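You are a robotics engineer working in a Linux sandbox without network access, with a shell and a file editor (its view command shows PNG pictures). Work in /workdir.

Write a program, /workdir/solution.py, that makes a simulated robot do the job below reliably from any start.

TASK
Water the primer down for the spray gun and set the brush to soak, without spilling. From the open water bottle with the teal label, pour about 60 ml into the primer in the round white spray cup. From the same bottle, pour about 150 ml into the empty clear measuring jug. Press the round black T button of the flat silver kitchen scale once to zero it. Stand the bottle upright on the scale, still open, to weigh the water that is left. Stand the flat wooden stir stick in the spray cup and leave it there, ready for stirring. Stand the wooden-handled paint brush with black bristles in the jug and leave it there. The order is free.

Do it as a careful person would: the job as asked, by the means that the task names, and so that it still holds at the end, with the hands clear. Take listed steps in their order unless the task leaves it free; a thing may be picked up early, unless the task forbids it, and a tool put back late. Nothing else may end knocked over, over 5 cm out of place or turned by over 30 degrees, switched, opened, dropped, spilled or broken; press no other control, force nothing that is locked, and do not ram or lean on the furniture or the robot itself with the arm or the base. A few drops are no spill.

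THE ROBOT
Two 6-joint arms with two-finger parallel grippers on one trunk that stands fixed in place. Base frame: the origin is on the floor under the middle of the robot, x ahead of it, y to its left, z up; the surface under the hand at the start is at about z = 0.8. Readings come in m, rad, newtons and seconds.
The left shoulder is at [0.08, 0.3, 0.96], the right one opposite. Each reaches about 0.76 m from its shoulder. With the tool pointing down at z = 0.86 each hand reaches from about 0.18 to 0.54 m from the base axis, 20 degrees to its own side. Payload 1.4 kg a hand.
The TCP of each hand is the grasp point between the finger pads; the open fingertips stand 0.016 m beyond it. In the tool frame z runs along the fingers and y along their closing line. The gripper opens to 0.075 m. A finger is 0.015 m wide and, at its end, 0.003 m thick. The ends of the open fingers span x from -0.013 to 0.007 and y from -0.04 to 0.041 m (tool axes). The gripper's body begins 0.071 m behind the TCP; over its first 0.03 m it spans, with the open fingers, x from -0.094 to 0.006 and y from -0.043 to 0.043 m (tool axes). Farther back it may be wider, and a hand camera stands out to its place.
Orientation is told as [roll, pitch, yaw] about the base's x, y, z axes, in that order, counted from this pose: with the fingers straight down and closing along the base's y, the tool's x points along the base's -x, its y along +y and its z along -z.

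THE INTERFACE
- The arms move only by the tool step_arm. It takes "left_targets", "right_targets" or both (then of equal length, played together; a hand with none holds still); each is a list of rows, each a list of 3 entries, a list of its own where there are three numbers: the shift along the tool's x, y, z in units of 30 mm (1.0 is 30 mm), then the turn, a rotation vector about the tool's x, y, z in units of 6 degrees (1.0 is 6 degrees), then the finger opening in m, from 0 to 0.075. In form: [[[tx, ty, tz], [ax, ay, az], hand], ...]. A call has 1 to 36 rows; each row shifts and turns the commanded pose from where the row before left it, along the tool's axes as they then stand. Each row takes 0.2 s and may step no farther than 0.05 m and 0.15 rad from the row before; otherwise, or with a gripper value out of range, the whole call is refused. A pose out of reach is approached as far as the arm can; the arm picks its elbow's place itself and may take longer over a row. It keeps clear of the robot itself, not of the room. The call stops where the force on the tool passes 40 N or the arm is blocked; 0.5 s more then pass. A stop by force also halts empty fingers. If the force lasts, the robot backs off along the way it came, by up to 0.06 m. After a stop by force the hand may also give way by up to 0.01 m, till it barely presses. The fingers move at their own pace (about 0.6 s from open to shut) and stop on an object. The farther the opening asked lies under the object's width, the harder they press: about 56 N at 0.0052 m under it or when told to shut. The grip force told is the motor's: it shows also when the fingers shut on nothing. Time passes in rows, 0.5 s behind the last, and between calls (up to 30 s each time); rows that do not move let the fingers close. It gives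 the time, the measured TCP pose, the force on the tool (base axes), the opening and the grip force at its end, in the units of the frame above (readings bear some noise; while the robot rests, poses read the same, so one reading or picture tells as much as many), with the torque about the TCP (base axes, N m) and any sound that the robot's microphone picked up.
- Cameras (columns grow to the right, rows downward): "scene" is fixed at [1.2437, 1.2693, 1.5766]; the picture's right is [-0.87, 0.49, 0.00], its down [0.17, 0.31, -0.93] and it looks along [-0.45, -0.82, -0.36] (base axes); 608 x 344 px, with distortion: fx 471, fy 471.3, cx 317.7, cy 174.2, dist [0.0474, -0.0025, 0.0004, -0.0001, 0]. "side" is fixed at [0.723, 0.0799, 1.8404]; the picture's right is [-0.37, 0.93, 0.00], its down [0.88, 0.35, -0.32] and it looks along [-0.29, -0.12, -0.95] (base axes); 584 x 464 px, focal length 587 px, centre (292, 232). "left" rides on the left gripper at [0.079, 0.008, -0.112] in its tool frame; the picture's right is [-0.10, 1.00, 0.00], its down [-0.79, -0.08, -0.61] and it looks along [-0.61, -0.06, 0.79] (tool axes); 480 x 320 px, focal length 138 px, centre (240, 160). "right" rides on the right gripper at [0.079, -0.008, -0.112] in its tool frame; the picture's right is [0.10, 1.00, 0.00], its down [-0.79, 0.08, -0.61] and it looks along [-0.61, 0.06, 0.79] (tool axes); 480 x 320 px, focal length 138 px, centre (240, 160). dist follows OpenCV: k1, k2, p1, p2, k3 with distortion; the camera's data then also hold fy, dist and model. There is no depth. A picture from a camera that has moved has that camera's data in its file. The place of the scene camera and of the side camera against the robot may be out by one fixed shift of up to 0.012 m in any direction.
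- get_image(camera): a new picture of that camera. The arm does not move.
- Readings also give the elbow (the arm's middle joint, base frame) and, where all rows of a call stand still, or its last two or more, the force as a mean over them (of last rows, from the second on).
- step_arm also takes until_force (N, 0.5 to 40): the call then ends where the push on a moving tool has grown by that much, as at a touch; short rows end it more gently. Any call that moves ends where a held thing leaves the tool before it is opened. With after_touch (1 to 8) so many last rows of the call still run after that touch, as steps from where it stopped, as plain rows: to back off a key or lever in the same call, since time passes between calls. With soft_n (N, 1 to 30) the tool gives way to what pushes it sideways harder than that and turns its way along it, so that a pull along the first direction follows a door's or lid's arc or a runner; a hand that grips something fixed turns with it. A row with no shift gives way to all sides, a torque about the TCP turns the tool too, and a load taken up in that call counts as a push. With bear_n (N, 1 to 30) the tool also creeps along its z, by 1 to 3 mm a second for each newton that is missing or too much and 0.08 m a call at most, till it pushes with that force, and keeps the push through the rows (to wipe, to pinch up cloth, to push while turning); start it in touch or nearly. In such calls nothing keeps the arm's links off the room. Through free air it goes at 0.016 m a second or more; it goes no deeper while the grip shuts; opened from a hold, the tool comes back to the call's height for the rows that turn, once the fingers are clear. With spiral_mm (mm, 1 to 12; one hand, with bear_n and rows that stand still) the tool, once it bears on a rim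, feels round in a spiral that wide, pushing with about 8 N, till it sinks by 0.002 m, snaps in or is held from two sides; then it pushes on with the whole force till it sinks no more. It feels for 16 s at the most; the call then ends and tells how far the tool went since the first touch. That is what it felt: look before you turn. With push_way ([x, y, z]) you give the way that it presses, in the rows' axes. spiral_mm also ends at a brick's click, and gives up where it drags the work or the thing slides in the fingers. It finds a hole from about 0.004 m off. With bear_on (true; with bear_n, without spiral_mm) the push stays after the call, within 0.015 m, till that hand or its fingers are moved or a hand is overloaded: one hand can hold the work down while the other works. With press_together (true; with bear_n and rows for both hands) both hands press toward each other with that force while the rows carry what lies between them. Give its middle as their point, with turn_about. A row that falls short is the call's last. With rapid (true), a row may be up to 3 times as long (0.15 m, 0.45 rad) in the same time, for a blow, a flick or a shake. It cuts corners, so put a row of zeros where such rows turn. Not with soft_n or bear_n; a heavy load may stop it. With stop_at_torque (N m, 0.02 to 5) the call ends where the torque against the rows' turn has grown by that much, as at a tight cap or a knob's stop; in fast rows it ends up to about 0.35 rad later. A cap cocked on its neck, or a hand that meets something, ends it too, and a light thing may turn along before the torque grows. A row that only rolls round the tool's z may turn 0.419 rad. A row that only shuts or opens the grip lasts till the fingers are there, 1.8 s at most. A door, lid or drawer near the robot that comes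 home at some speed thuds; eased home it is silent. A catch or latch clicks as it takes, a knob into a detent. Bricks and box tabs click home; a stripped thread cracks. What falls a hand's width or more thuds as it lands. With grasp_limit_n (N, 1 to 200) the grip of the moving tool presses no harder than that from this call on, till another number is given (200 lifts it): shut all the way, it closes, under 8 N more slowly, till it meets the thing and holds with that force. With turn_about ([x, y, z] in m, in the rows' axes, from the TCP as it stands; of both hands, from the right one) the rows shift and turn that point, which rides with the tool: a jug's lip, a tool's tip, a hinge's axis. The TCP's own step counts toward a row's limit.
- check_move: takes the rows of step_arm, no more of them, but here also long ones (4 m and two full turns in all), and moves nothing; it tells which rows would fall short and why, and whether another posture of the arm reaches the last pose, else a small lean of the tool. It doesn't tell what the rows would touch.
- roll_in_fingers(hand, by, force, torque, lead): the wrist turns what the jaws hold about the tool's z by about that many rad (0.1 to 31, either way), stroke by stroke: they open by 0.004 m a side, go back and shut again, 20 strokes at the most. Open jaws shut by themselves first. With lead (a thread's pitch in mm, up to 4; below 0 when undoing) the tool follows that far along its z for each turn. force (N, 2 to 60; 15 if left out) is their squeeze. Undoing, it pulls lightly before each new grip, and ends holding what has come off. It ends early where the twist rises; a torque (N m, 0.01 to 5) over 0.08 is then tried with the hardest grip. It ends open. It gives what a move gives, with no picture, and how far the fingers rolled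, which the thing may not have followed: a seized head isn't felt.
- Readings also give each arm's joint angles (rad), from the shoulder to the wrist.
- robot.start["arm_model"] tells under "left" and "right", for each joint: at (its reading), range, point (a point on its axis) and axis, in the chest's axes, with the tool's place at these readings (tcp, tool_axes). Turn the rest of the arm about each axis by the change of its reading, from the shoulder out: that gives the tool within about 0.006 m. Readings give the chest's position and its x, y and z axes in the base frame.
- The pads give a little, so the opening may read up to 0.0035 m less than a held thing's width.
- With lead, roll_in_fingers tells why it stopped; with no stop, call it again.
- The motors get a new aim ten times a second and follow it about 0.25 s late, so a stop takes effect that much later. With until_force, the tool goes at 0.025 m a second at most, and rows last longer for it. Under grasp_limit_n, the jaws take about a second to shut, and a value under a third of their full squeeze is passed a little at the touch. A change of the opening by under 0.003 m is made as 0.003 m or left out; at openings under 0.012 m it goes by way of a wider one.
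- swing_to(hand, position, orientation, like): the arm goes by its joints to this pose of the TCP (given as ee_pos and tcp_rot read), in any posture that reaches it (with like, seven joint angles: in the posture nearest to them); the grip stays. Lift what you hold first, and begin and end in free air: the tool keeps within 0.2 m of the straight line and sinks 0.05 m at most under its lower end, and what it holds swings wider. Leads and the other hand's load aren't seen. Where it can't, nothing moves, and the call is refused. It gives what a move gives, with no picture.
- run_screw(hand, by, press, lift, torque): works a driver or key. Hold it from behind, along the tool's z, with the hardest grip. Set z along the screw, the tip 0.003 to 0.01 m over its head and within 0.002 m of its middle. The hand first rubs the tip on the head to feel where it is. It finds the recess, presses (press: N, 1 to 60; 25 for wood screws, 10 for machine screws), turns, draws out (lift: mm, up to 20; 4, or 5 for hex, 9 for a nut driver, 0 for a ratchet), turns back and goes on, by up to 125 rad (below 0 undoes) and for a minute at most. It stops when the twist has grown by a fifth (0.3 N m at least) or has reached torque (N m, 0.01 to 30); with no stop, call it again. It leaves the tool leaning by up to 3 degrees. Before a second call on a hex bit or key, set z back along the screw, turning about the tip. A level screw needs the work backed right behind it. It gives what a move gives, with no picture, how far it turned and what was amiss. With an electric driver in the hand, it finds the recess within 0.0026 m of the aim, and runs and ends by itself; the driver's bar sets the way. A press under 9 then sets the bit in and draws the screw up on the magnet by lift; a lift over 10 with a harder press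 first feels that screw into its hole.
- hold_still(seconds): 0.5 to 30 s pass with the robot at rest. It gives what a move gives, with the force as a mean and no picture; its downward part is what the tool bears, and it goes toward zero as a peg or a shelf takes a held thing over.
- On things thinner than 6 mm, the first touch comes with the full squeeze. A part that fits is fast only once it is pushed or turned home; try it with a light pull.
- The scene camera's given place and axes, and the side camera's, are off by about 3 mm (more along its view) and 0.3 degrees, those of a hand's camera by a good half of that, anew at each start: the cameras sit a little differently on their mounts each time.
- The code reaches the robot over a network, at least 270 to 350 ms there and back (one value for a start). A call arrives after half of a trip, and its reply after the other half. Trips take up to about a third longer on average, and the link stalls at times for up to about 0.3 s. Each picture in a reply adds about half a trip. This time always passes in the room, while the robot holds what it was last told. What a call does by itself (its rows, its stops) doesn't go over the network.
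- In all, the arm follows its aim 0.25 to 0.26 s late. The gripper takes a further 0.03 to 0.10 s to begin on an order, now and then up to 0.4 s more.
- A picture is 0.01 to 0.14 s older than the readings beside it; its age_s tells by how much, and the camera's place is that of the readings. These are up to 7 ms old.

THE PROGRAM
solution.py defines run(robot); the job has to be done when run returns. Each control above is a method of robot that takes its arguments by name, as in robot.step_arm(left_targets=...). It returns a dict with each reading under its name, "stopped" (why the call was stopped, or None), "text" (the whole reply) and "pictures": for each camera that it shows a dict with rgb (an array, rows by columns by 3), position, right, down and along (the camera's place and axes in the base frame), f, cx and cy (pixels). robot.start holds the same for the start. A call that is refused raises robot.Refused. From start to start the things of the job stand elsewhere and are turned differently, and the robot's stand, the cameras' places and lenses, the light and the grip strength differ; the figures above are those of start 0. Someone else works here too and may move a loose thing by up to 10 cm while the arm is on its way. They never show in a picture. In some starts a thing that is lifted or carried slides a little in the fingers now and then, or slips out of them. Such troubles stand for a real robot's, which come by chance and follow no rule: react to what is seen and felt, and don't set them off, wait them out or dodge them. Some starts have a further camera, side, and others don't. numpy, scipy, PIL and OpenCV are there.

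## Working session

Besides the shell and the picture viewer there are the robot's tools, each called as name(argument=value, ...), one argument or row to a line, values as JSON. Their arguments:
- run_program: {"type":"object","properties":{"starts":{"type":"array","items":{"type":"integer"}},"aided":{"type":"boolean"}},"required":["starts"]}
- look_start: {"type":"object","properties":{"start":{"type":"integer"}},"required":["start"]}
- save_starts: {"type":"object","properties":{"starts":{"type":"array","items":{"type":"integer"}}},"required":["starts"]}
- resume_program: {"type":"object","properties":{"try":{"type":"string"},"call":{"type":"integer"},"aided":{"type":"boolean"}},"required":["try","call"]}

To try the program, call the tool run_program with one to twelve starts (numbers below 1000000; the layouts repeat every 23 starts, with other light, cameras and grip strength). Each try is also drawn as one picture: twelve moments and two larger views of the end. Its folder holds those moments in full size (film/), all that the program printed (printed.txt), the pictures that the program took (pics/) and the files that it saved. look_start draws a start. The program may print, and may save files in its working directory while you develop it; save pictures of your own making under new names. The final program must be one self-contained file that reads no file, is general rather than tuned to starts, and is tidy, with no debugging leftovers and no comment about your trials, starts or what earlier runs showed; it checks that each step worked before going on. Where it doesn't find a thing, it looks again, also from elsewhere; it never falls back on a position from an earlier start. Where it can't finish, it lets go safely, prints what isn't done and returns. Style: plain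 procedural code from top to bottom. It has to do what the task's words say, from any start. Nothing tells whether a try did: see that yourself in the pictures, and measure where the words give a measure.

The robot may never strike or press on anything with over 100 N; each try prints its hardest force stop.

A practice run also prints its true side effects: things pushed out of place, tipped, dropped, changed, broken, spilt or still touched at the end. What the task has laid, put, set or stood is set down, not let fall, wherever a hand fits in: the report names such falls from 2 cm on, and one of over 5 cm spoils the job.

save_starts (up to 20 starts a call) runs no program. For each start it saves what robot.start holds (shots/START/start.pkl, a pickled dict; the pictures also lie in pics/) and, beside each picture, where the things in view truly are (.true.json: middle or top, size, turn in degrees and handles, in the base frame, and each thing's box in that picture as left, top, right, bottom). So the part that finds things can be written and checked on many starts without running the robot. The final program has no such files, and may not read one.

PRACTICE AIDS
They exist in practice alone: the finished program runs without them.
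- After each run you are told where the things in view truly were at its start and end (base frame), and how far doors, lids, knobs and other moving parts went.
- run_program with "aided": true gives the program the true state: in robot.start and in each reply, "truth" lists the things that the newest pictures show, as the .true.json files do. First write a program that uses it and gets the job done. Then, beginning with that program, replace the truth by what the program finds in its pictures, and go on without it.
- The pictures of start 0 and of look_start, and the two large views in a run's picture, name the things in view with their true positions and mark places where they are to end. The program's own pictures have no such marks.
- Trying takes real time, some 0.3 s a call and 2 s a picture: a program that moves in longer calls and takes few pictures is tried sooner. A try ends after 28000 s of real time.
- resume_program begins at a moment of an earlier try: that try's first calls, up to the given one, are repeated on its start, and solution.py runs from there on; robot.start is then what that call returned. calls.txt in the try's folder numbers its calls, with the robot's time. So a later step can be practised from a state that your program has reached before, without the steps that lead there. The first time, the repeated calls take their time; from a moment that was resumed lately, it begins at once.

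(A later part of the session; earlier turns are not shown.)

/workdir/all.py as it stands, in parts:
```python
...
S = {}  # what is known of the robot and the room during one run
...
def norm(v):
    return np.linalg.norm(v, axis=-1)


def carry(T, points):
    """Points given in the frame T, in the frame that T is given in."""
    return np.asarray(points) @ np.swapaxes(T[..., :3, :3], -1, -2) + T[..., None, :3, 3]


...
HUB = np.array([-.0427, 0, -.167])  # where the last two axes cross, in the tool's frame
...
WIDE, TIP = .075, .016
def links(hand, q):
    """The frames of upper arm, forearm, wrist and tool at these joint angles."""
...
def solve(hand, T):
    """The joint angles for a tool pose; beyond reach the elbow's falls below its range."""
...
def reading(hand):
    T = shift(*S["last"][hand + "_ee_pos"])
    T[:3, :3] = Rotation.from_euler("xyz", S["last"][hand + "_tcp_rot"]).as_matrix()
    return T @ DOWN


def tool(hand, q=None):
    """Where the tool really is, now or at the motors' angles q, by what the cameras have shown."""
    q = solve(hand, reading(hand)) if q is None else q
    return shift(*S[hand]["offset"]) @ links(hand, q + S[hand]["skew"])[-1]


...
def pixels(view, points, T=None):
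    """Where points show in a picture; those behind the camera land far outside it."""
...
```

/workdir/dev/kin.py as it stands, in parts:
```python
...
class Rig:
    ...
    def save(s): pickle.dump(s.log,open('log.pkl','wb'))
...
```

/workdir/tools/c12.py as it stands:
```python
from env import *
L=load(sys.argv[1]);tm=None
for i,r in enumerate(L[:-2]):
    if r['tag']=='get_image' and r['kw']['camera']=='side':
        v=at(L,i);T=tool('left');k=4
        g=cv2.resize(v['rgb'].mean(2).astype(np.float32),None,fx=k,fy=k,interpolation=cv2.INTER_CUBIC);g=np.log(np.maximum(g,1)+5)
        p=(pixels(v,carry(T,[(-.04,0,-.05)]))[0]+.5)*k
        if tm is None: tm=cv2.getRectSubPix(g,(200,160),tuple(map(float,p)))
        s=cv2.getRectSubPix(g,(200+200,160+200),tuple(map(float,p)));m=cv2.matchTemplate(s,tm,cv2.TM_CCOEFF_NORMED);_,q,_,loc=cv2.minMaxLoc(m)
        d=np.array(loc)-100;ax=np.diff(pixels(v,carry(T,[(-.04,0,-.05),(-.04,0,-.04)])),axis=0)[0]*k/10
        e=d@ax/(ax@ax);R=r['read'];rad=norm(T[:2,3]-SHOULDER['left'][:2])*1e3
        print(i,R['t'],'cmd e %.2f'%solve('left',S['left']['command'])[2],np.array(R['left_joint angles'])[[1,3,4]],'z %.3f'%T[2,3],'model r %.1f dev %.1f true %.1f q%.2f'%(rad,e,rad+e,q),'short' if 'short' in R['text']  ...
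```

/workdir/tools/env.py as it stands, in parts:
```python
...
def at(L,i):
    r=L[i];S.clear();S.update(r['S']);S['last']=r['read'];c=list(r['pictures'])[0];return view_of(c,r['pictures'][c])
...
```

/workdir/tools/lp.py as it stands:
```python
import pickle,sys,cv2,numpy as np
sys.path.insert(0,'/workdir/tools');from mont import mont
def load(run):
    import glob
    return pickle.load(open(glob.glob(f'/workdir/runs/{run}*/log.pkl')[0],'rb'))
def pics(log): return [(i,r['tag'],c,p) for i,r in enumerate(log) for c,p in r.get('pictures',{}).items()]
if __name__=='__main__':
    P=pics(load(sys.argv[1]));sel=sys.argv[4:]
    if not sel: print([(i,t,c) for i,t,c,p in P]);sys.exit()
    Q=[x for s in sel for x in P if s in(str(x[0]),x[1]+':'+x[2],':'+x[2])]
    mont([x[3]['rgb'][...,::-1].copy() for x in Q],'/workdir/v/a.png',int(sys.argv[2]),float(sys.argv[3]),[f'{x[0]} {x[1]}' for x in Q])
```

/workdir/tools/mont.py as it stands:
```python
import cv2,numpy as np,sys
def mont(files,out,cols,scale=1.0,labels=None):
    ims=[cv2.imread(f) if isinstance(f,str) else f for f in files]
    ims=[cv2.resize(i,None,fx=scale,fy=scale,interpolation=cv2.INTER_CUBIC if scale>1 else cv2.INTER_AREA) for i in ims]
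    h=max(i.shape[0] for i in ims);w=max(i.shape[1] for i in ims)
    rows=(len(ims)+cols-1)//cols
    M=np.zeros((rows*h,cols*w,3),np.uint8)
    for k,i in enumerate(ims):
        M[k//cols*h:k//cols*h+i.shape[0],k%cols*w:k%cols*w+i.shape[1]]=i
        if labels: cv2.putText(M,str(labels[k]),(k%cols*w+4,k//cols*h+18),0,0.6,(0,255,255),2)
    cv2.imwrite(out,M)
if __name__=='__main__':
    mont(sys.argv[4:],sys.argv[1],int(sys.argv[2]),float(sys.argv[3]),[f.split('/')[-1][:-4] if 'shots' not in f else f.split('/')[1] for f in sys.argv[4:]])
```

run_program(
  starts=[13,36,59,2313],
  aided=true,
)

```text
start 13: the program ran to its end; ended at 68 s after 32 calls; force stops 0; side effects: none; picture: runs/030_start13/film.png
truly, at the start (base frame, m): kitchen scale tare button middle [0.454, 0.175, 0.819], slid to -0.0 (shut 0.0, open 0.002); water bottle middle [0.822, 0.172, 0.9], turned -114.0 degrees; spray cup middle [0.506, 0.047, 0.859], turned -87.0 degrees; measuring jug middle [0.599, -0.135, 0.873], turned -158.0 degrees; kitchen scale pan top [0.558, 0.23, 0.818], turned -90.0 degrees; stir stick middle [0.371, 0.025, 0.802], turned -86.0 degrees; paint brush middle [0.419, -0.265, 0.808], turned -180.0 degrees; water bottle cap middle [0.41, 0.27, 0.805], turned -90.0 degrees; kitchen scale middle [0.54, 0.23, 0.809], turned -90.0 degrees
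truly, at the end (base frame, m): kitchen scale tare button middle [0.454, 0.175, 0.819], slid to -0.0 (shut 0.0, open 0.002); water bottle middle [0.84, 0.169, 0.9], turned -120.0 degrees; spray cup middle [0.506, 0.047, 0.859], turned -87.0 degrees; measuring jug middle [0.599, -0.135, 0.873], turned -158.0 degrees; kitchen scale pan top [0.558, 0.23, 0.818], turned -90.0 degrees; stir stick middle [0.371, 0.025, 0.802], turned -86.0 degrees; paint brush middle [0.419, -0.265, 0.808], turned -180.0 degrees; paint can key middle [0.934, 0.271, 0.803], turned -51.0 degrees; kitchen scale middle [0.54, 0.23, 0.809], turned -90.0 degrees; dust sheet middle [1.025, 0.0, 0.8], its own corners [[0.625, 0.62, 0.8], [0.625, -0.62, 0.8], [1.425, -0.62, 0.8], [1.425, 0.62, 0.8]], 100% lying open; water bottle cap middle [0.41, 0.27, 0.805], turned -90.0 degrees; primer can middle [1.203, 0.077, 0.894], turned -90.0 degrees
truly, parts that move: kitchen scale tare button slides from 0 (shut) to 2 (open) mm: -0 at the start, -0 to -0 on the way, -0 at the end
 in g
    try: r=f(*a,**k)
           ~^^^^^^^^
  File "solution.py", line 214, in follow
    raise Trouble("the arm was stopped: " + S["last"]["stopped"])
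<run_path>.Trouble: the arm was stopped: stopped in row 1 (left hand): the held thing left the tool; the commanded pose is now the measured one

start 36: the program ran to its end; ended at 71 s after 32 calls; force stops 0; side effects: none; picture: runs/030_start36/film.png
truly, at the start (base frame, m): kitchen scale tare button middle [0.454, 0.175, 0.819], slid to -0.0 (shut 0.0, open 0.002); water bottle middle [0.822, 0.172, 0.9], turned -114.0 degrees; spray cup middle [0.506, 0.047, 0.859], turned -87.0 degrees; measuring jug middle [0.599, -0.135, 0.873], turned -158.0 degrees; kitchen scale pan top [0.558, 0.23, 0.818], turned -90.0 degrees; stir stick middle [0.371, 0.025, 0.802], turned -86.0 degrees; paint brush middle [0.419, -0.265, 0.808], turned -180.0 degrees; water bottle cap middle [0.41, 0.27, 0.805], turned -90.0 degrees; kitchen scale middle [0.54, 0.23, 0.809], turned -90.0 degrees
truly, at the end (base frame, m): kitchen scale tare button middle [0.454, 0.175, 0.819], slid to -0.0 (shut 0.0, open 0.002); water bottle middle [0.837, 0.168, 0.901], turned -107.0 degrees; spray cup middle [0.506, 0.047, 0.859], turned -87.0 degrees; measuring jug middle [0.599, -0.135, 0.873], turned -158.0 degrees; kitchen scale pan top [0.558, 0.23, 0.818], turned -90.0 degrees; stir stick middle [0.371, 0.025, 0.802], turned -86.0 degrees; paint brush middle [0.419, -0.265, 0.808], turned -180.0 degrees; kitchen scale middle [0.54, 0.23, 0.809], turned -90.0 degrees; dust sheet middle [1.025, 0.0, 0.8], its own corners [[0.625, 0.62, 0.8], [0.625, -0.62, 0.8], [1.425, -0.62, 0.8], [1.425, 0.62, 0.8]], 100% lying open; water bottle cap middle [0.41, 0.27, 0.805], turned -90.0 degrees; primer can middle [1.203, 0.077, 0.894], turned -90.0 degrees
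truly, parts that move: kitchen scale tare button slides from 0 (shut) to 2 (open) mm: -0 at the start, -0 to -0 on the way, -0 at the end
 in g
    try: r=f(*a,**k)
           ~^^^^^^^^
  File "solution.py", line 214, in follow
    raise Trouble("the arm was stopped: " + S["last"]["stopped"])
<run_path>.Trouble: the arm was stopped: stopped in row 1 (left hand): the held thing left the tool; the commanded pose is now the measured one

start 59: the program ran to its end; ended at 62 s after 26 calls; force stops 0; side effects: none; picture: runs/030_start59/film.png
truly, at the start (base frame, m): kitchen scale tare button middle [0.454, 0.175, 0.819], slid to -0.0 (shut 0.0, open 0.002); water bottle middle [0.822, 0.172, 0.9], turned -114.0 degrees; spray cup middle [0.506, 0.047, 0.859], turned -87.0 degrees; measuring jug middle [0.599, -0.135, 0.873], turned -158.0 degrees; kitchen scale pan top [0.558, 0.23, 0.818], turned -90.0 degrees; stir stick middle [0.371, 0.025, 0.802], turned -86.0 degrees; paint brush middle [0.419, -0.265, 0.808], turned -180.0 degrees; water bottle cap middle [0.41, 0.27, 0.805], turned -90.0 degrees; kitchen scale middle [0.54, 0.23, 0.809], turned -90.0 degrees
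truly, at the end (base frame, m): kitchen scale tare button middle [0.454, 0.175, 0.819], slid to -0.0 (shut 0.0, open 0.002); water bottle middle [0.779, 0.186, 0.9], turned -116.0 degrees; spray cup middle [0.506, 0.047, 0.859], turned -87.0 degrees; measuring jug middle [0.599, -0.135, 0.873], turned -158.0 degrees; kitchen scale pan top [0.558, 0.23, 0.818], turned -90.0 degrees; stir stick middle [0.371, 0.025, 0.802], turned -86.0 degrees; paint brush middle [0.419, -0.265, 0.808], turned -180.0 degrees; kitchen scale middle [0.54, 0.23, 0.809], turned -90.0 degrees; dust sheet middle [1.025, 0.0, 0.8], its own corners [[0.625, 0.62, 0.8], [0.625, -0.62, 0.8], [1.425, -0.62, 0.8], [1.425, 0.62, 0.8]], 100% lying open; primer can middle [1.203, 0.077, 0.894], turned -90.0 degrees; water bottle cap middle [0.41, 0.27, 0.805], turned -90.0 degrees
truly, parts that move: kitchen scale tare button slides from 0 (shut) to 2 (open) mm: -0 at the start, -0 to -0 on the way, -0 at the end
in g
    try: r=f(*a,**k)
           ~^^^^^^^^
  File "solution.py", line 214, in follow
    raise Trouble("the arm was stopped: " + S["last"]["stopped"])
<run_path>.Trouble: the arm was stopped: stopped in row 10 (left hand): the held thing left the tool; the commanded pose is now the measured one

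start 2313: the program ran to its end; ended at 77 s after 37 calls; force stops 0; side effects: none; picture: runs/030_start2313/film.png
truly, at the start (base frame, m): kitchen scale tare button middle [0.454, 0.175, 0.819], slid to -0.0 (shut 0.0, open 0.002); water bottle middle [0.822, 0.172, 0.9], turned -114.0 degrees; spray cup middle [0.506, 0.047, 0.859], turned -87.0 degrees; measuring jug middle [0.599, -0.135, 0.873], turned -158.0 degrees; kitchen scale pan top [0.558, 0.23, 0.818], turned -90.0 degrees; stir stick middle [0.371, 0.025, 0.802], turned -86.0 degrees; paint brush middle [0.419, -0.265, 0.808], turned -180.0 degrees; water bottle cap middle [0.41, 0.27, 0.805], turned -90.0 degrees; kitchen scale middle [0.54, 0.23, 0.809], turned -90.0 degrees
truly, at the end (base frame, m): kitchen scale tare button middle [0.454, 0.175, 0.819], slid to -0.0 (shut 0.0, open 0.002); water bottle middle [0.838, 0.163, 0.9], turned -103.0 degrees; spray cup middle [0.506, 0.047, 0.859], turned -87.0 degrees; measuring jug middle [0.599, -0.135, 0.873], turned -158.0 degrees; kitchen scale pan top [0.558, 0.23, 0.818], turned -90.0 degrees; stir stick middle [0.371, 0.025, 0.802], turned -86.0 degrees; paint brush middle [0.419, -0.265, 0.808], turned -180.0 degrees; paint can key middle [0.934, 0.271, 0.803], turned -51.0 degrees; kitchen scale middle [0.54, 0.23, 0.809], turned -90.0 degrees; dust sheet middle [1.025, 0.0, 0.8], its own corners [[0.625, 0.62, 0.8], [0.625, -0.62, 0.8], [1.425, -0.62, 0.8], [1.425, 0.62, 0.8]], 100% lying open; water bottle cap middle [0.41, 0.27, 0.805], turned -90.0 degrees; primer can middle [1.203, 0.077, 0.894], turned -90.0 degrees
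truly, parts that move: kitchen scale tare button slides from 0 (shut) to 2 (open) mm: -0 at the start, -0 to -0 on the way, -0 at the end
*k)
           ~^^^^^^^^
  File "solution.py", line 1056, in fetch_bottle
    shut(hand, "bottle", 12, (.04, .066))
    ~~~~^^^^^^^^^^^^^^^^^^^^^^^^^^^^^^^^^
  File "solution.py", line 953, in shut
    raise Trouble(f"the fingers missed the {name}")
<run_path>.Trouble: the fingers missed the bottle
```

```bash
cd /workdir && for s in 13 36 59 2313; do echo == $s; sed -n '/> fetch/,/TROUBLE/p' runs/030_start$s/out.txt | cut -c1-150 | sed 's/^ *//' | grep -v '^plan\|^survey'; done; cd tools; python c12.py 030_start13; python c12.py 030_start2313
```

```text
== 13
> fetch_bottle -0.163 #9 t=18.6 real=38
l #9 n=25 at [0.709 0.193 0.957] err [ 1 -1  1] [ 0.2  0.  -0.4] op 0.0749 0.2 F [-4.7, 1.2, 1.7]
fit bottle left12 q=0.54 w=137 moved [ 3  1 -3] [-0.   0.2  0. ] | vs truth [-2  4 -3] tilt 0.2/0
l #13 n=10 at [0.777 0.182 0.935] err [ 0 -2  0] [ 0.2  0.3 -0.4] op 0.0749 0.0 F [-14.9, 2.7, 2.6]
l #14 n=30 at [0.809 0.177 0.94 ] err [ -2  -1 -29] [ 0.6  2.7 -0.4] op 0.0749 0.0 F [5.5, -1.2, -4.4]
truth ([0.822, 0.172, 0.9], 0)
l #16 n=3 at [0.809 0.177 0.94 ] err [ -2  -2 -28] [ 0.6  2.3 -0.3] op 0.0749 0.1 F [5.0, 0.7, -1.9]
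truth ([0.822, 0.172, 0.9], 0)
l #18 n=3 at [0.809 0.177 0.94 ] err [ -2  -2 -28] [ 0.5  2.2 -0.2] op 0.0749 0.0 F [2.5, 0.3, -2.4]
truth ([0.822, 0.172, 0.9], 0)
l #20 n=3 at [0.809 0.177 0.94 ] err [ -2  -2 -28] [ 0.5  2.2 -0.2] op 0.0749 0.0 F [2.7, 1.0, -3.0]
truth ([0.822, 0.172, 0.9], 0)
l #22 n=3 at [0.809 0.177 0.94 ] err [ -2  -2 -28] [ 0.5  2.3 -0.4] op 0.0749 0.0 F [3.3, -0.3, -3.8]
truth ([0.822, 0.172, 0.9], 0)
l #24 n=3 at [0.809 0.177 0.94 ] err [ -2  -2 -28] [ 0.5  2.2 -0.4] op 0.0749 0.0 F [2.6, -0.4, -3.7]
truth ([0.822, 0.172, 0.9], 0)
l #26 n=3 at [0.809 0.177 0.94 ] err [ -2  -2 -28] [ 0.5  2.3 -0.3] op 0.0749 0.0 F [3.1, -0.2, -2.9]
truth ([0.822, 0.172, 0.9], 0)
l #28 n=3 at [0.809 0.177 0.94 ] err [ -2  -2 -28] [ 0.6  2.3 -0.4] op 0.0749 0.0 F [2.7, -0.7, -3.1]
truth ([0.822, 0.172, 0.9], 0)
l #30 n=3 at [0.809 0.177 0.94 ] err [ -2  -2 -28] [ 0.6  2.3 -0.4] op 0.0749 0.1 F [2.5, -0.3, -3.3]
truth ([0.822, 0.172, 0.9], 0)
! 32 ['stopped in row 1 (left hand): the held thing left the tool; the commanded pose is now the measured one']
TROUBLE the arm was stopped: stopped in row 1 (left hand): the held thing left the tool; the commanded pose is now the measured one
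== 36
> fetch_bottle -0.175 #9 t=19.0 real=39
l #9 n=25 at [0.71  0.185 0.957] err [2 0 3] [-0.2 -0.2  0.3] op 0.075 0.1 F [-3.3, 1.4, 3.1]
fit bottle left12 q=0.59 w=138 moved [ 6  5 10] [ 0.4  0.2 -0. ] | vs truth [ 1 -1 10] tilt 0.5/0
l #13 n=10 at [0.778 0.173 0.935] err [ 0  0 -1] [0.  0.2 0.3] op 0.075 0.0 F [-9.5, 1.1, 1.4]
l #14 n=30 at [0.803 0.169 0.94 ] err [ -3   2 -37] [ 0.8  4.  -0.2] op 0.075 0.0 F [6.3, -3.2, -4.5]
truth ([0.822, 0.172, 0.9], 0)
l #16 n=3 at [0.803 0.169 0.94 ] err [ -2   1 -32] [ 0.6  3.3 -0.2] op 0.075 0.1 F [5.0, -0.4, -2.2]
truth ([0.822, 0.172, 0.9], 0)
l #18 n=3 at [0.803 0.169 0.94 ] err [ -2   1 -32] [ 0.6  3.3 -0.1] op 0.075 0.0 F [5.6, -2.0, -2.6]
truth ([0.822, 0.172, 0.9], 0)
l #20 n=3 at [0.803 0.169 0.94 ] err [ -2   1 -32] [ 0.6  3.3 -0.1] op 0.075 0.0 F [4.7, -1.4, -2.9]
truth ([0.822, 0.172, 0.9], 0)
l #22 n=3 at [0.803 0.169 0.94 ] err [ -2   2 -32] [ 0.6  3.3 -0.2] op 0.075 0.2 F [3.5, -1.4, -3.1]
truth ([0.822, 0.172, 0.9], 0)
l #24 n=3 at [0.803 0.169 0.94 ] err [ -2   2 -32] [ 0.6  3.3 -0.1] op 0.075 0.1 F [3.8, -1.1, -2.7]
truth ([0.822, 0.172, 0.9], 0)
l #26 n=3 at [0.803 0.169 0.94 ] err [ -2   2 -32] [ 0.6  3.3 -0.1] op 0.075 0.1 F [3.2, -0.5, -2.9]
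truth ([0.822, 0.172, 0.9], 0)
l #28 n=3 at [0.803 0.169 0.94 ] err [ -2   2 -32] [ 0.6  3.3 -0.1] op 0.075 0.0 F [3.5, -1.4, -2.7]
truth ([0.822, 0.172, 0.9], 0)
l #30 n=3 at [0.803 0.169 0.94 ] err [ -2   2 -31] [ 0.6  3.3 -0.1] op 0.075 0.0 F [3.8, -0.7, -3.1]
truth ([0.822, 0.172, 0.9], 0)
! 32 ['stopped in row 1 (left hand): the held thing left the tool; the commanded pose is now the measured one']
TROUBLE the arm was stopped: stopped in row 1 (left hand): the held thing left the tool; the commanded pose is now the measured one
== 59
> fetch_bottle -0.164 #9 t=17.2 real=37
l #9 n=25 at [0.715 0.191 0.957] err [ 0 -1  2] [ 0.  -0.4 -0.3] op 0.0751 0.1 F [-1.4, 0.9, 0.9]
fit bottle left12 q=0.52 w=137 moved [ 3  2 -1] [-0.1  0.1 -0. ] | vs truth [ 3  4 -1] tilt 0.1/0
l #13 n=10 at [0.783 0.18  0.935] err [-1  0  1] [ 0.1  0.2 -0.3] op 0.0751 0.1 F [-10.9, 1.1, 3.1]
l #14 n=30 at [0.814 0.175 0.94 ] err [-1  0  4] [ 0.2 -0.4 -0.3] op 0.0751 0.1 F [-5.5, 0.5, 3.0]
truth ([0.822, 0.172, 0.9], 0)
l #16 n=3 at [0.814 0.175 0.94 ] err [-1  0  0] [ 0.3  0.2 -0.3] op 0.0751 0.0 F [-5.6, 0.5, 3.7]
truth ([0.822, 0.172, 0.9], 0)
l #18 n=3 at [0.814 0.175 0.94 ] err [-1  0  0] [ 0.3  0.2 -0.2] op 0.0751 0.1 F [-6.3, 1.2, 3.5]
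truth ([0.822, 0.172, 0.9], 0)
l #20 n=3 at [0.814 0.175 0.94 ] err [-1  0  0] [ 0.3  0.2 -0.2] op 0.0751 0.2 F [-5.2, 0.4, 1.8]
truth ([0.822, 0.172, 0.9], 0)
l #22 n=1 at [0.814 0.175 0.94 ] err [-1  0 -1] [ 0.2 -0.6 -0.3] op 0.0527 9.0 F [4.1, -1.2, 0.8]
truth ([0.824, 0.171, 0.9], 1)
l #24 n=3 at [0.814 0.175 0.94 ] err [-1  0 -2] [ 0.  -1.3 -0.1] op 0.051 9.1 F [3.0, -1.3, -0.2]
truth ([0.82, 0.172, 0.901], 3)
! 26 ['stopped in row 10 (left hand): the held thing left the tool; the commanded pose is now the measured one']
TROUBLE the arm was stopped: stopped in row 10 (left hand): the held thing left the tool; the commanded pose is now the measured one
== 2313
> fetch_bottle -0.163 #9 t=18.8 real=39
l #9 n=25 at [0.711 0.193 0.957] err [ 0 -1  1] [ 0.1 -0.2 -0.5] op 0.075 0.1 F [-0.7, 0.1, 1.8]
fit bottle left12 q=0.45 w=139 moved [-1 -1  1] [ 0.1  0.1 -0. ] | vs truth [-4  2  1] tilt 0.1/0
l #13 n=10 at [0.78  0.181 0.935] err [-1 -2  0] [ 0.1 -0.1 -0.5] op 0.075 0.1 F [-8.7, 2.1, 2.4]
l #14 n=30 at [0.814 0.176 0.94 ] err [ -3  -2 -28] [ 0.7  2.8 -0.5] op 0.075 0.1 F [6.6, -1.1, -2.6]
truth ([0.822, 0.172, 0.9], 0)
l #16 n=3 at [0.814 0.176 0.94 ] err [ -3  -2 -31] [ 0.7  2.8 -0.5] op 0.075 0.1 F [4.8, -1.5, -3.0]
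truth ([0.822, 0.172, 0.9], 0)
l #18 n=3 at [0.814 0.176 0.94 ] err [ -3  -2 -30] [ 0.7  2.8 -0.5] op 0.075 0.0 F [5.4, -1.2, -2.7]
truth ([0.822, 0.172, 0.9], 0)
l #20 n=3 at [0.814 0.176 0.94 ] err [ -3  -2 -30] [ 0.7  2.8 -0.5] op 0.075 0.1 F [4.9, 0.0, -3.0]
truth ([0.822, 0.172, 0.9], 0)
l #22 n=3 at [0.814 0.176 0.94 ] err [ -3  -2 -30] [ 0.7  2.8 -0.6] op 0.075 0.0 F [4.4, -0.6, -3.2]
truth ([0.822, 0.172, 0.9], 0)
l #24 n=3 at [0.814 0.176 0.94 ] err [ -3  -2 -30] [ 0.7  2.8 -0.5] op 0.075 0.0 F [4.7, -0.2, -3.0]
truth ([0.822, 0.172, 0.9], 0)
l #26 n=3 at [0.814 0.176 0.94 ] err [ -3  -2 -30] [ 0.7  2.8 -0.5] op 0.075 0.0 F [3.3, -0.5, -2.1]
truth ([0.822, 0.172, 0.9], 0)
l #28 n=3 at [0.814 0.176 0.94 ] err [ -3  -2 -30] [ 0.7  2.8 -0.6] op 0.075 0.1 F [4.1, -0.2, -2.1]
truth ([0.822, 0.172, 0.9], 0)
l #30 n=3 at [0.814 0.176 0.94 ] err [ -3  -3 -30] [ 0.7  2.8 -0.5] op 0.075 0.0 F [3.4, -1.0, -2.4]
truth ([0.822, 0.172, 0.9], 0)
l #32 n=1 at [0.814 0.176 0.94 ] err [ -3  -3 -30] [ 0.7  2.8 -0.4] op 0.0 39.8 F [0.2, 0.2, -0.5]
truth ([0.838, 0.163, 0.9], 0)
l #34 n=3 at [0.814 0.176 0.94 ] err [ -3  -2 -29] [ 0.7  2.7 -0.3] op 0.0 39.5 F [2.0, -0.3, -2.2]
truth ([0.838, 0.163, 0.9], 0)
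l #36 n=1 at [0.814 0.176 0.94 ] err [ -3  -2 -21] [ 0.6  1.9 -0.4] op 0.075 0.0 F [5.2, 0.3, -4.3]
truth ([0.838, 0.163, 0.9], 0)
TROUBLE the fingers missed the bottle
7 18.6 cmd e 1.88 [-0.323  1.871  1.026] z 1.049 model r 271.6 dev 0.0 true 271.6 q1.00 
10 35.8 cmd e 1.52 [ 0.915  1.522 -0.916] z 0.958 model r 658.8 dev 2.8 true 661.6 q0.49 
15 47.9 cmd e 0.24 [ 1.578  0.319 -0.332] z 0.912 model r 756.3 dev -5.8 true 750.5 q0.35 
17 49.8 cmd e 0.24 [ 1.595  0.288 -0.325] z 0.912 model r 756.7 dev -8.9 true 747.8 q0.35 
19 51.7 cmd e 0.24 [ 1.595  0.29  -0.326] z 0.912 model r 756.7 dev -5.2 true 751.4 q0.34 
21 53.6 cmd e 0.24 [ 1.595  0.29  -0.328] z 0.912 model r 756.7 dev -8.9 true 747.8 q0.34 
23 55.5 cmd e 0.24 [ 1.595  0.29  -0.328] z 0.912 model r 756.7 dev -8.8 true 747.9 q0.35 
25 57.4 cmd e 0.24 [ 1.593  0.291 -0.328] z 0.912 model r 756.7 dev -9.0 true 747.7 q0.35 
27 59.2 cmd e 0.24 [ 1.593  0.291 -0.328] z 0.912 model r 756.7 dev -8.4 true 748.3 q0.35 
29 61.1 cmd e 0.24 [ 1.593  0.291 -0.328] z 0.912 model r 756.7 dev -8.4 true 748.4 q0.35 
7 18.8 cmd e 1.88 [-0.325  1.873  1.028] z 1.049 model r 271.3 dev 0.0 true 271.3 q1.00 
10 36.4 cmd e 1.52 [ 0.922  1.522 -0.922] z 0.958 model r 660.7 dev -1.5 true 659.2 q0.49 
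15 48.8 cmd e 0.24 [ 1.566  0.335 -0.326] z 0.912 model r 761.8 dev -62.0 true 699.8 q0.46 
17 50.9 cmd e 0.24 [ 1.564  0.346 -0.335] z 0.910 model r 761.4 dev -62.4 true 699.0 q0.46 
19 52.9 cmd e 0.24 [ 1.564  0.346 -0.335] z 0.910 model r 761.4 dev -62.4 true 699.1 q0.45 
21 55.0 cmd e 0.24 [ 1.562  0.347 -0.335] z 0.910 model r 761.4 dev -62.4 true 699.1 q0.45 
23 57.0 cmd e 0.24 [ 1.562  0.347 -0.335] z 0.910 model r 761.4 dev -62.4 true 699.1 q0.45 
25 59.1 cmd e 0.24 [ 1.562  0.347 -0.335] z 0.910 model r 761.4 dev -62.4 true 699.1 q0.45 
27 61.1 cmd e 0.24 [ 1.562  0.347 -0.335] z 0.910 model r 761.4 dev -62.4 true 699.1 q0.46 
29 63.1 cmd e 0.24 [ 1.562  0.347 -0.335] z 0.911 model r 761.4 dev -62.4 true 699.1 q0.45 
31 65.1 cmd e 0.24 [ 1.562  0.347 -0.335] z 0.911 model r 761.5 dev -62.3 true 699.1 q0.46 
33 71.6 cmd e 0.24 [ 1.576  0.319 -0.319] z 0.910 model r 761.8 dev -27.6 true 734.2 q0.54 
35 73.7 cmd e 0.24 [ 1.574  0.321 -0.321] z 0.911 model r 761.7 dev -27.1 true 734.7 q0.54 
```

```bash
cd /workdir && ls runs/030_start13/film runs/030_start13/pics | head -50; cat runs/030_start13/calls.txt | sed -n 12,22p | cut -c1-200; python - <<'E'
import pickle
L=pickle.load(open('runs/030_start13/log.pkl','rb'))
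print(L[14]['text']);print(L[0].keys())
am=L[0]['arm_model']['left']
print(am)
E
```

```text
runs/030_start13/film:
00_0s.png
01_9s.png
02_18s.png
03_19s.png
04_36s.png
05_37s.png
06_37s.png
07_48s.png
08_54s.png
09_59s.png
10_68s.png
11_68s.png

runs/030_start13/pics:
000_left.json
000_left.png
000_right.json
000_right.png
000_scene.json
000_scene.png
000_side.json
000_side.png
009_side.json
009_side.png
010_scene.json
010_scene.png
013_side.json
013_side.png
014_scene.json
014_scene.png
015_left.json
015_left.png
019_side.json
019_side.png
021_side.json
021_side.png
023_side.json
023_side.png
026_side.json
026_side.png
028_side.json
028_side.png
030_side.json
030_side.png
033_side.json
033_side.png
035_side.json
035_side.png
037_side.json
12 37.9 s get_image
13 41.1 s step_arm
14 47.9 s step_arm
15 48.2 s get_image
16 49.8 s step_arm
17 50.1 s get_image
18 51.7 s step_arm
19 52.0 s get_image
20 53.6 s step_arm
21 53.9 s get_image
22 55.5 s step_arm
t: 47.9
left_ee_pos: [0.8257, 0.1748, 0.8937]
left_tcp_rot: [1.759, -1.541, -1.931]
left_contact_force: [5.5, -1.2, -4.4]
left_torque: [-0.04, 0.05, -0.04]
left_opening: 0.0749
left_gripper_force: 0.0
left_joint angles: [0.162, 1.578, 0.0, 0.319, -0.332, 1.562, -0.028]
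left_elbow: [0.3398, 0.2541, 0.958]
right_ee_pos: [0.2898, -0.4492, 1.0504]
right_tcp_rot: [0.0, -0.583, -0.599]
right_contact_force: [0.4, -0.3, 0.2]
right_torque: [0.02, 0.03, -0.02]
right_opening: 0.0749
right_gripper_force: 0.0
right_joint angles: [-0.571, -0.328, 0.0, 1.876, 1.011, 1.587, 0.024]
right_elbow: [0.005, -0.265, 1.2101]
left joints allow a turn about the tool's z of: [0.175, -0.349]
chest position: [0.0002, -0.0, 0.9601]
chest axes: [[1.0, 0.0, 0.0], [0.0, 1.0, 0.0], [0.0, 0.0, 1.0]]
dict_keys(['stopped', 'text', 't', 'left_ee_pos', 'left_tcp_rot', 'left_contact_force', 'left_torque', 'left_opening', 'left_gripper_force', 'left_joint angles', 'left_elbow', 'right_ee_pos', 'right_tcp_rot', 'right_contact_force', 'right_torque', 'right_opening', 'right_gripper_force', 'right_joint angles', 'right_elbow', 'chest position', 'chest axes', 'truth', 'pictures', 'arm_model', 'tag', 'kw', 'S', 'read', 'tr'])
{'at': [-0.00436, 0.46216, 0.0, 1.61111, 1.08367, 1.56364, -0.00541], 'range': [[-2.58309, 3.01942], [-1.53589, 2.05949], [0.0, 0.0], [0.03491, 3.05433], [-1.53589, 1.53589], [0.03491, 3.10669], [-2.05949, 2.05949]], 'point': [[0.06, 0.3, -0.0409], [0.08, 0.3001, 0.0], [0.08, 0.3001, 0.0], [0.1977, 0.3006, 0.2363], [0.4413, 0.3017, 0.1709], [0.4797, 0.3019, 0.0963], [0.4396, 0.3014, 0.0616]], 'axis': [[0.0, 0.0, -1.0], [-0.0044, 1.0, 0.0], [0.0, 0.0, 0.0], [-0.0044, 1.0, 0.0], [-0.0044, 1.0, 0.0], [0.9999, 0.0044, -0.0154], [0.0153, 0.0073, 0.9999]], 'slides': [False, False, False, False, False, False, False], 'tcp': [0.3936, 0.3005, -0.0687], 'tool_axes': [[-0.9999, 0.001, 0.0153], [0.0009, 1.0, -0.0073], [-0.0153, -0.0073, -0.9999]]}
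```

```bash
cd /workdir && ls runs/030_start59/film; python - <<'E'
from PIL import Image
import glob
a=Image.open('runs/030_start13/film/08_54s.png');print(a.size)
fs=sorted(glob.glob('runs/030_start59/film/*'))
b=Image.open(fs[8]);print(fs[8])
W=a.size[0];m=Image.new('RGB',(W*2,a.size[1]));m.paste(a,(0,0));m.paste(b,(W,0))
if m.size[0]>1500:m=m.resize((1500,int(m.size[1]*1500/m.size[0])))
m.save('/tmp/m.png')
E
```

```text
00_0s.png
01_9s.png
02_16s.png
03_16s.png
04_18s.png
05_34s.png
06_35s.png
07_47s.png
08_53s.png
09_53s.png
10_58s.png
11_62s.png
(640, 400)
runs/030_start59/film/08_53s.png
```

View /tmp/m.png

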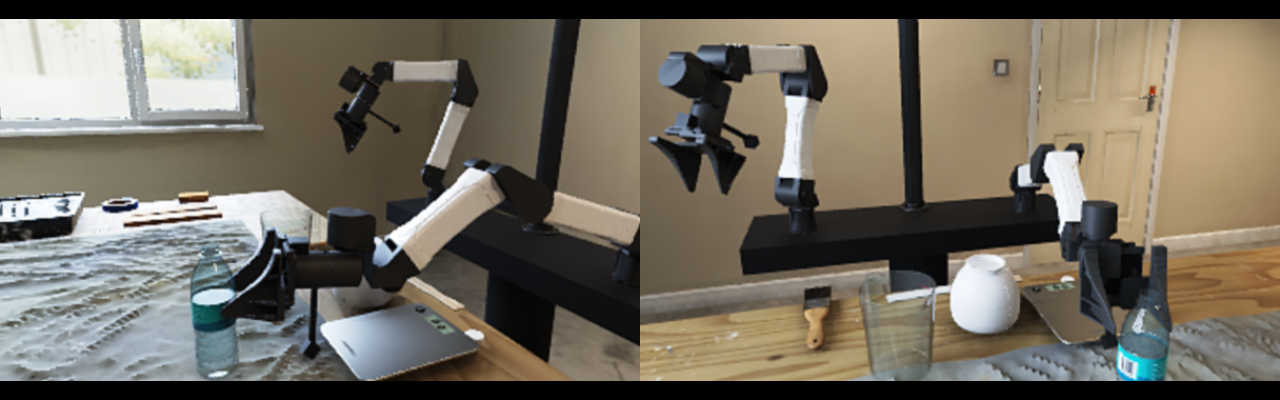

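```bash
cd /workdir/tools && cat env.py | head -40; cat > d1.py <<'E'
from env import *
from PIL import Image
out=[]
for run,f,i in (('030_start13','08_54s',23),('030_start2313',None,23)):
    L=load(run)
    j=[k for k,r in enumerate(L) if r['tag']=='get_image' and r['kw']['camera']=='scene'][-1]
    v=at(L,j);at(L,i)
    import glob
    fs=sorted(glob.glob(f'../runs/{run}/film/*'));print([x[-10:] for x in fs])
    im=np.array(Image.open(fs[8]).convert('RGB'));h,w=v['rgb'].shape[:2];s=min(640/w,400/h);print(w,h,s)
    oy=(400-h*s)/2;ox=(640-w*s)/2
    k=2;im=cv2.resize(im,None,fx=k,fy=k,interpolation=cv2.INTER_CUBIC)
    T=tool('left');u,fo,wr,_=links('left',solve('left',T))
    P=np.array([u[:3,3],fo[:3,3],wr[:3,3],carry(T,[HUB])[0],T[:3,3],*carry(T,[(0,.039,TIP),(0,-.039,TIP),(.084,0,-.12)])])
    p=(pixels(v,P)+.5)*s*k+(ox*k,oy*k)
    for q in p: cv2.circle(im,tuple(q.astype(int)),4,(255,0,0),-1)
    cv2.polylines(im,[p[:5].astype(np.int32)],False,(255,255,0),1)
    b=(pixels(v,np.array([[.822,.172,.8],[.822,.172,1.]]))+.5)*s*k+(ox*k,oy*k);cv2.polylines(im,[b.astype(np.int32)],False,(0,255,0),1)
    out.append(im[250:770]);print(solve('left',T))
Image.fromarray(np.vstack(out)).save('/tmp/m.png')
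E
python d1.py
```

```text
import sys,os,glob,pickle,json,time
sys.path[:0]=['/workdir/tools']
import numpy as np,cv2
from mont import mont
from summ import truth
from lp import load,pics
np.set_printoptions(linewidth=200,suppress=True,precision=3)
G={}
exec(compile(''.join(open(f).read() for f in sorted(glob.glob('/workdir/src/*.py'))),'/workdir/all.py','exec'),G)
open('/workdir/all.py','w').write(''.join(open(f).read() for f in sorted(glob.glob('/workdir/src/*.py'))))
globals().update({k:v for k,v in G.items() if not k.startswith('__') and k not in('load',)})
def start(s): return pickle.load(open(f'/workdir/shots/{s}/start.pkl','rb'))
STARTS=sorted(int(x) for x in os.listdir('/workdir/shots'))
NAME={'bottle':'water bottle','cup':'spray cup','jug':'measuring jug','scale':'kitchen scale','stick':'stir stick','brush':'paint brush'}
def rawview(p):
    v=dict(p);R=np.stack([p['right'],p['down'],p['along']],1);U,_,V=np.linalg.svd(R);T=shift(*p['position']);T[:3,:3]=U@V;v['T']=T;v['robot']=np.zeros((0,4));v['loads']=[];return v
def tpose(t,n):
    T=shift(t['centre'][0],t['centre'][1],t['foot_top_z'][0])@turn(z=t['yaw']*DEG)
    if n=='jug': T=T@shift(x=-.0135)
    return T
def draw(v,items,k=3,size=70,c=None):
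    im=cv2.resize(v['rgb'][...,::-1],None,fx=k,fy=k,interpolation=cv2.INTER_CUBIC)
    for n,T in items:
        P=carry(T,outline(n,(inv(T)@v['T'])[:3,3])[:,:3]);uv=pixels(v,P);hid=hidden(v,P)
        for (x,y),h in zip(uv,hid): cv2.circle(im,(int((x+.5)*k),int((y+.5)*k)),1,(255,0,255) if h else (0,0,255),-1)
    if size is None: return im
    c=((uv.min(0)+uv.max(0))/2 if c is None else c)*k
    return cv2.getRectSubPix(im,(2*size*k,2*size*k),(float(c[0]),float(c[1])))
def setup(d,side=True):
    S.clear();S.update(last=d,fixed={c:np.eye(4) for c in (('side','scene') if side else ('scene',))},things={},match={},filled={},origin=np.zeros(3))
    for h in HANDS:
        S[h]=dict(offset=np.zeros(3),skew=np.zeros(6),grip=np.eye(4),sure=False,way=np.zeros(6),load=0.,gap=.075,holds=None);adopt(h)
def ready(s):
    d=start(s);setup(d);a,S['fixed'],off,S['origin']=pickle.load(open(f'/workdir/v/cal_{s}.pkl','rb'))
    for h in HANDS: S[h].update(a[h])
    T=truth(s);return {c:view_of(c,p) for c,p in d['pictures'].items()},{n:shift(*off)@tpose(T[NAME[n]],n) for n in NAME if NAME[n] in T}
def at(L,i):
    r=L[i];S.clear();S.update(r['S']);S['last']=r['read'];c=list(r['pictures'])[0];return view_of(c,r['pictures'][c])
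def tru(L,i,n):
    r=next(r for r in L if r['S'].get('things') and 'cup' in r['S']['things'] and 'spray cup' in r['tr'])
['/00_0s.png', '/01_9s.png', '02_18s.png', '03_19s.png', '04_36s.png', '05_37s.png', '06_37s.png', '07_48s.png', '08_54s.png', '09_59s.png', '10_68s.png', '11_68s.png']
608 344 1.0526315789473684
[-0.165  1.331  0.831 -0.671 -0.005  0.002]
['/00_0s.png', '/01_9s.png', '02_18s.png', '03_20s.png', '04_36s.png', '05_37s.png', '06_37s.png', '07_49s.png', '08_55s.png', '09_61s.png', '10_72s.png', '11_77s.png']
608 344 1.0526315789473684
[-0.165  1.365  0.761 -0.625 -0.009  0.003]
```

View /tmp/m.png

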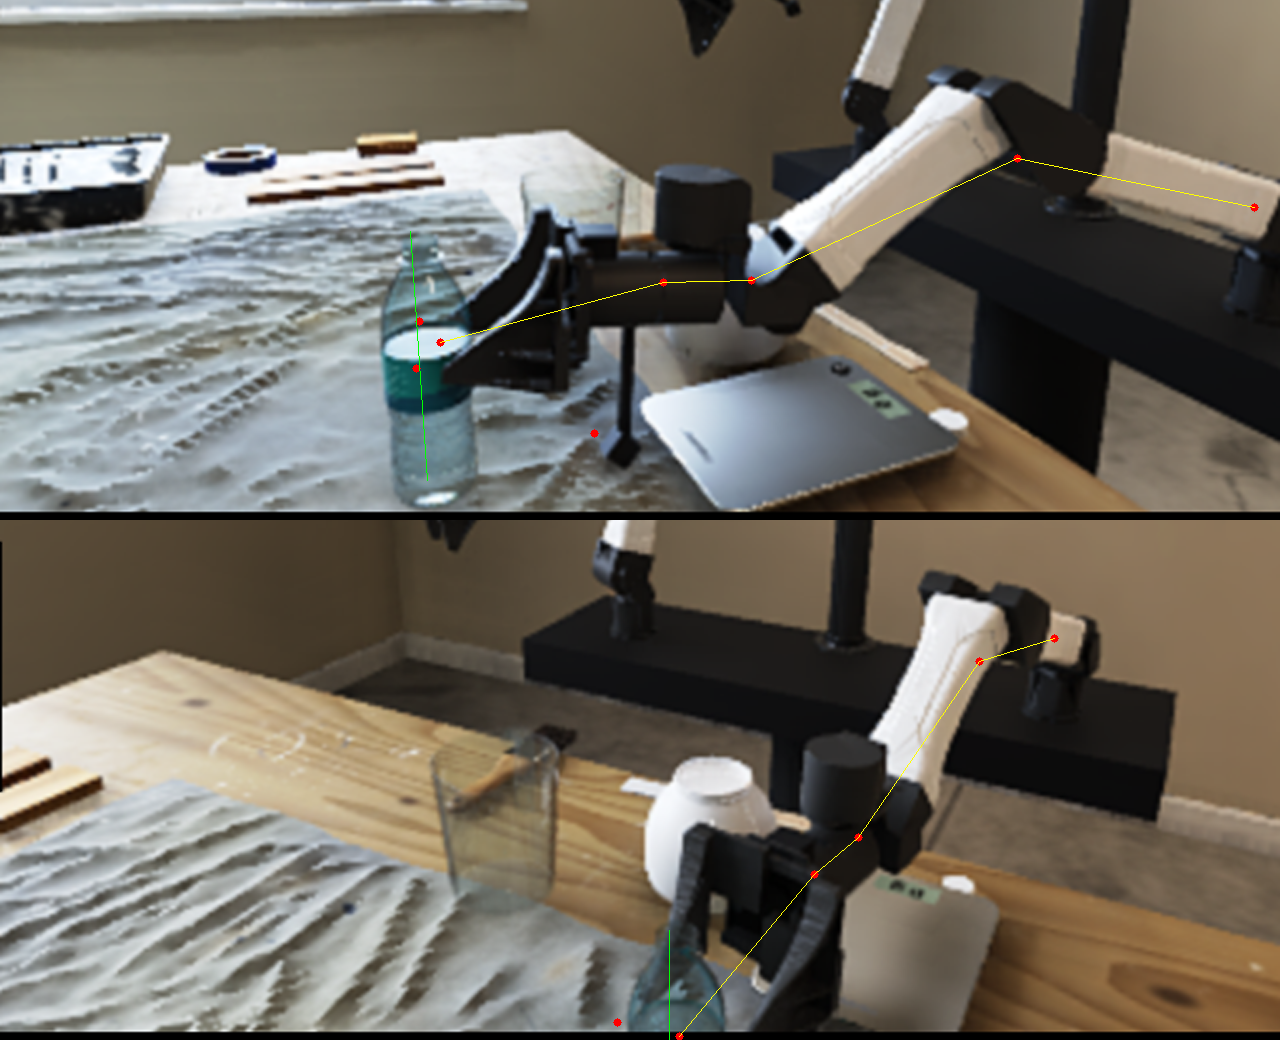

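```bash
cd /workdir/tools && cat > d2.py <<'E'
from env import *
for run in sys.argv[1:]:
    L=load(run)
    for i,r in enumerate(L):
        if r['kw'].get('grasp_limit_n')==12:
            p=r['read'];S.clear();S.update(r['S']);S['last']=p;T=tool('left');R=reading('left')
            print(run,i,'read q',np.array(p['left_joint angles'])[[1,3,4]],'r read %.0f model %.0f bottle %.0f z %.3f pitch %.2f'%(1e3*norm(R[:2,3]-(.06,.3)),1e3*norm(T[:2,3]-(.06,.3)),1e3*norm(S['things']['bottle'][:2,3]-(.06,.3)),T[2,3],-T[2,2]),'off',S['left']['offset'],'op',r['left_opening'],r['stopped']);break
E
python d2.py 016_start13 017_start13 018_start13 019_start13 022_start2313 023 024 025 026 027 028 030_start13 030_start59 017_start6 022_start2306 2>&1 | cut -c1-190
```

```text
017_start13 25 read q [ 1.485  0.41  -0.213] r read 768 model 756 bottle 766 z 0.910 pitch 0.06 off [-0.016  0.002  0.007] op 0.0482 None
018_start13 9 read q [ 1.504  0.41  -0.225] r read 768 model 756 bottle 766 z 0.900 pitch 0.06 off [-0.016  0.002  0.007] op 0.0 None
022_start2313 25 read q [ 1.454  0.487 -0.255] r read 766 model 757 bottle 769 z 0.908 pitch 0.06 off [-0.012  0.003  0.008] op 0.0 None
027 7 read q [ 1.552  0.311 -0.234] r read 773 model 762 bottle 769 z 0.913 pitch 0.00 off [-0.014  0.003  0.005] op 0.0 None
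028 21 read q [ 1.616  0.26  -0.354] r read 777 model 766 bottle 769 z 0.920 pitch -0.10 off [-0.012  0.003  0.008] op 0.0552 None
030_start13 32 read q [ 1.593  0.293 -0.328] r read 776 model 757 bottle 767 z 0.912 pitch -0.08 off [-0.022  0.002  0.002] op 0.0184 stopped in row 1 (left hand): the held thing left the to
030_start59 22 read q [ 1.546  0.311 -0.335] r read 778 model 764 bottle 773 z 0.941 pitch -0.12 off [-0.016  0.001  0.001] op 0.0527 None
017_start6 25 read q [ 1.311  0.581 -0.141] r read 732 model 729 bottle 729 z 0.925 pitch 0.14 off [-0.006 -0.002 -0.002] op 0.0571 None
022_start2306 26 read q [ 1.309  0.62  -0.197] r read 730 model 726 bottle 725 z 0.925 pitch 0.13 off [-0.006 -0.001  0.003] op 0.0572 None
```

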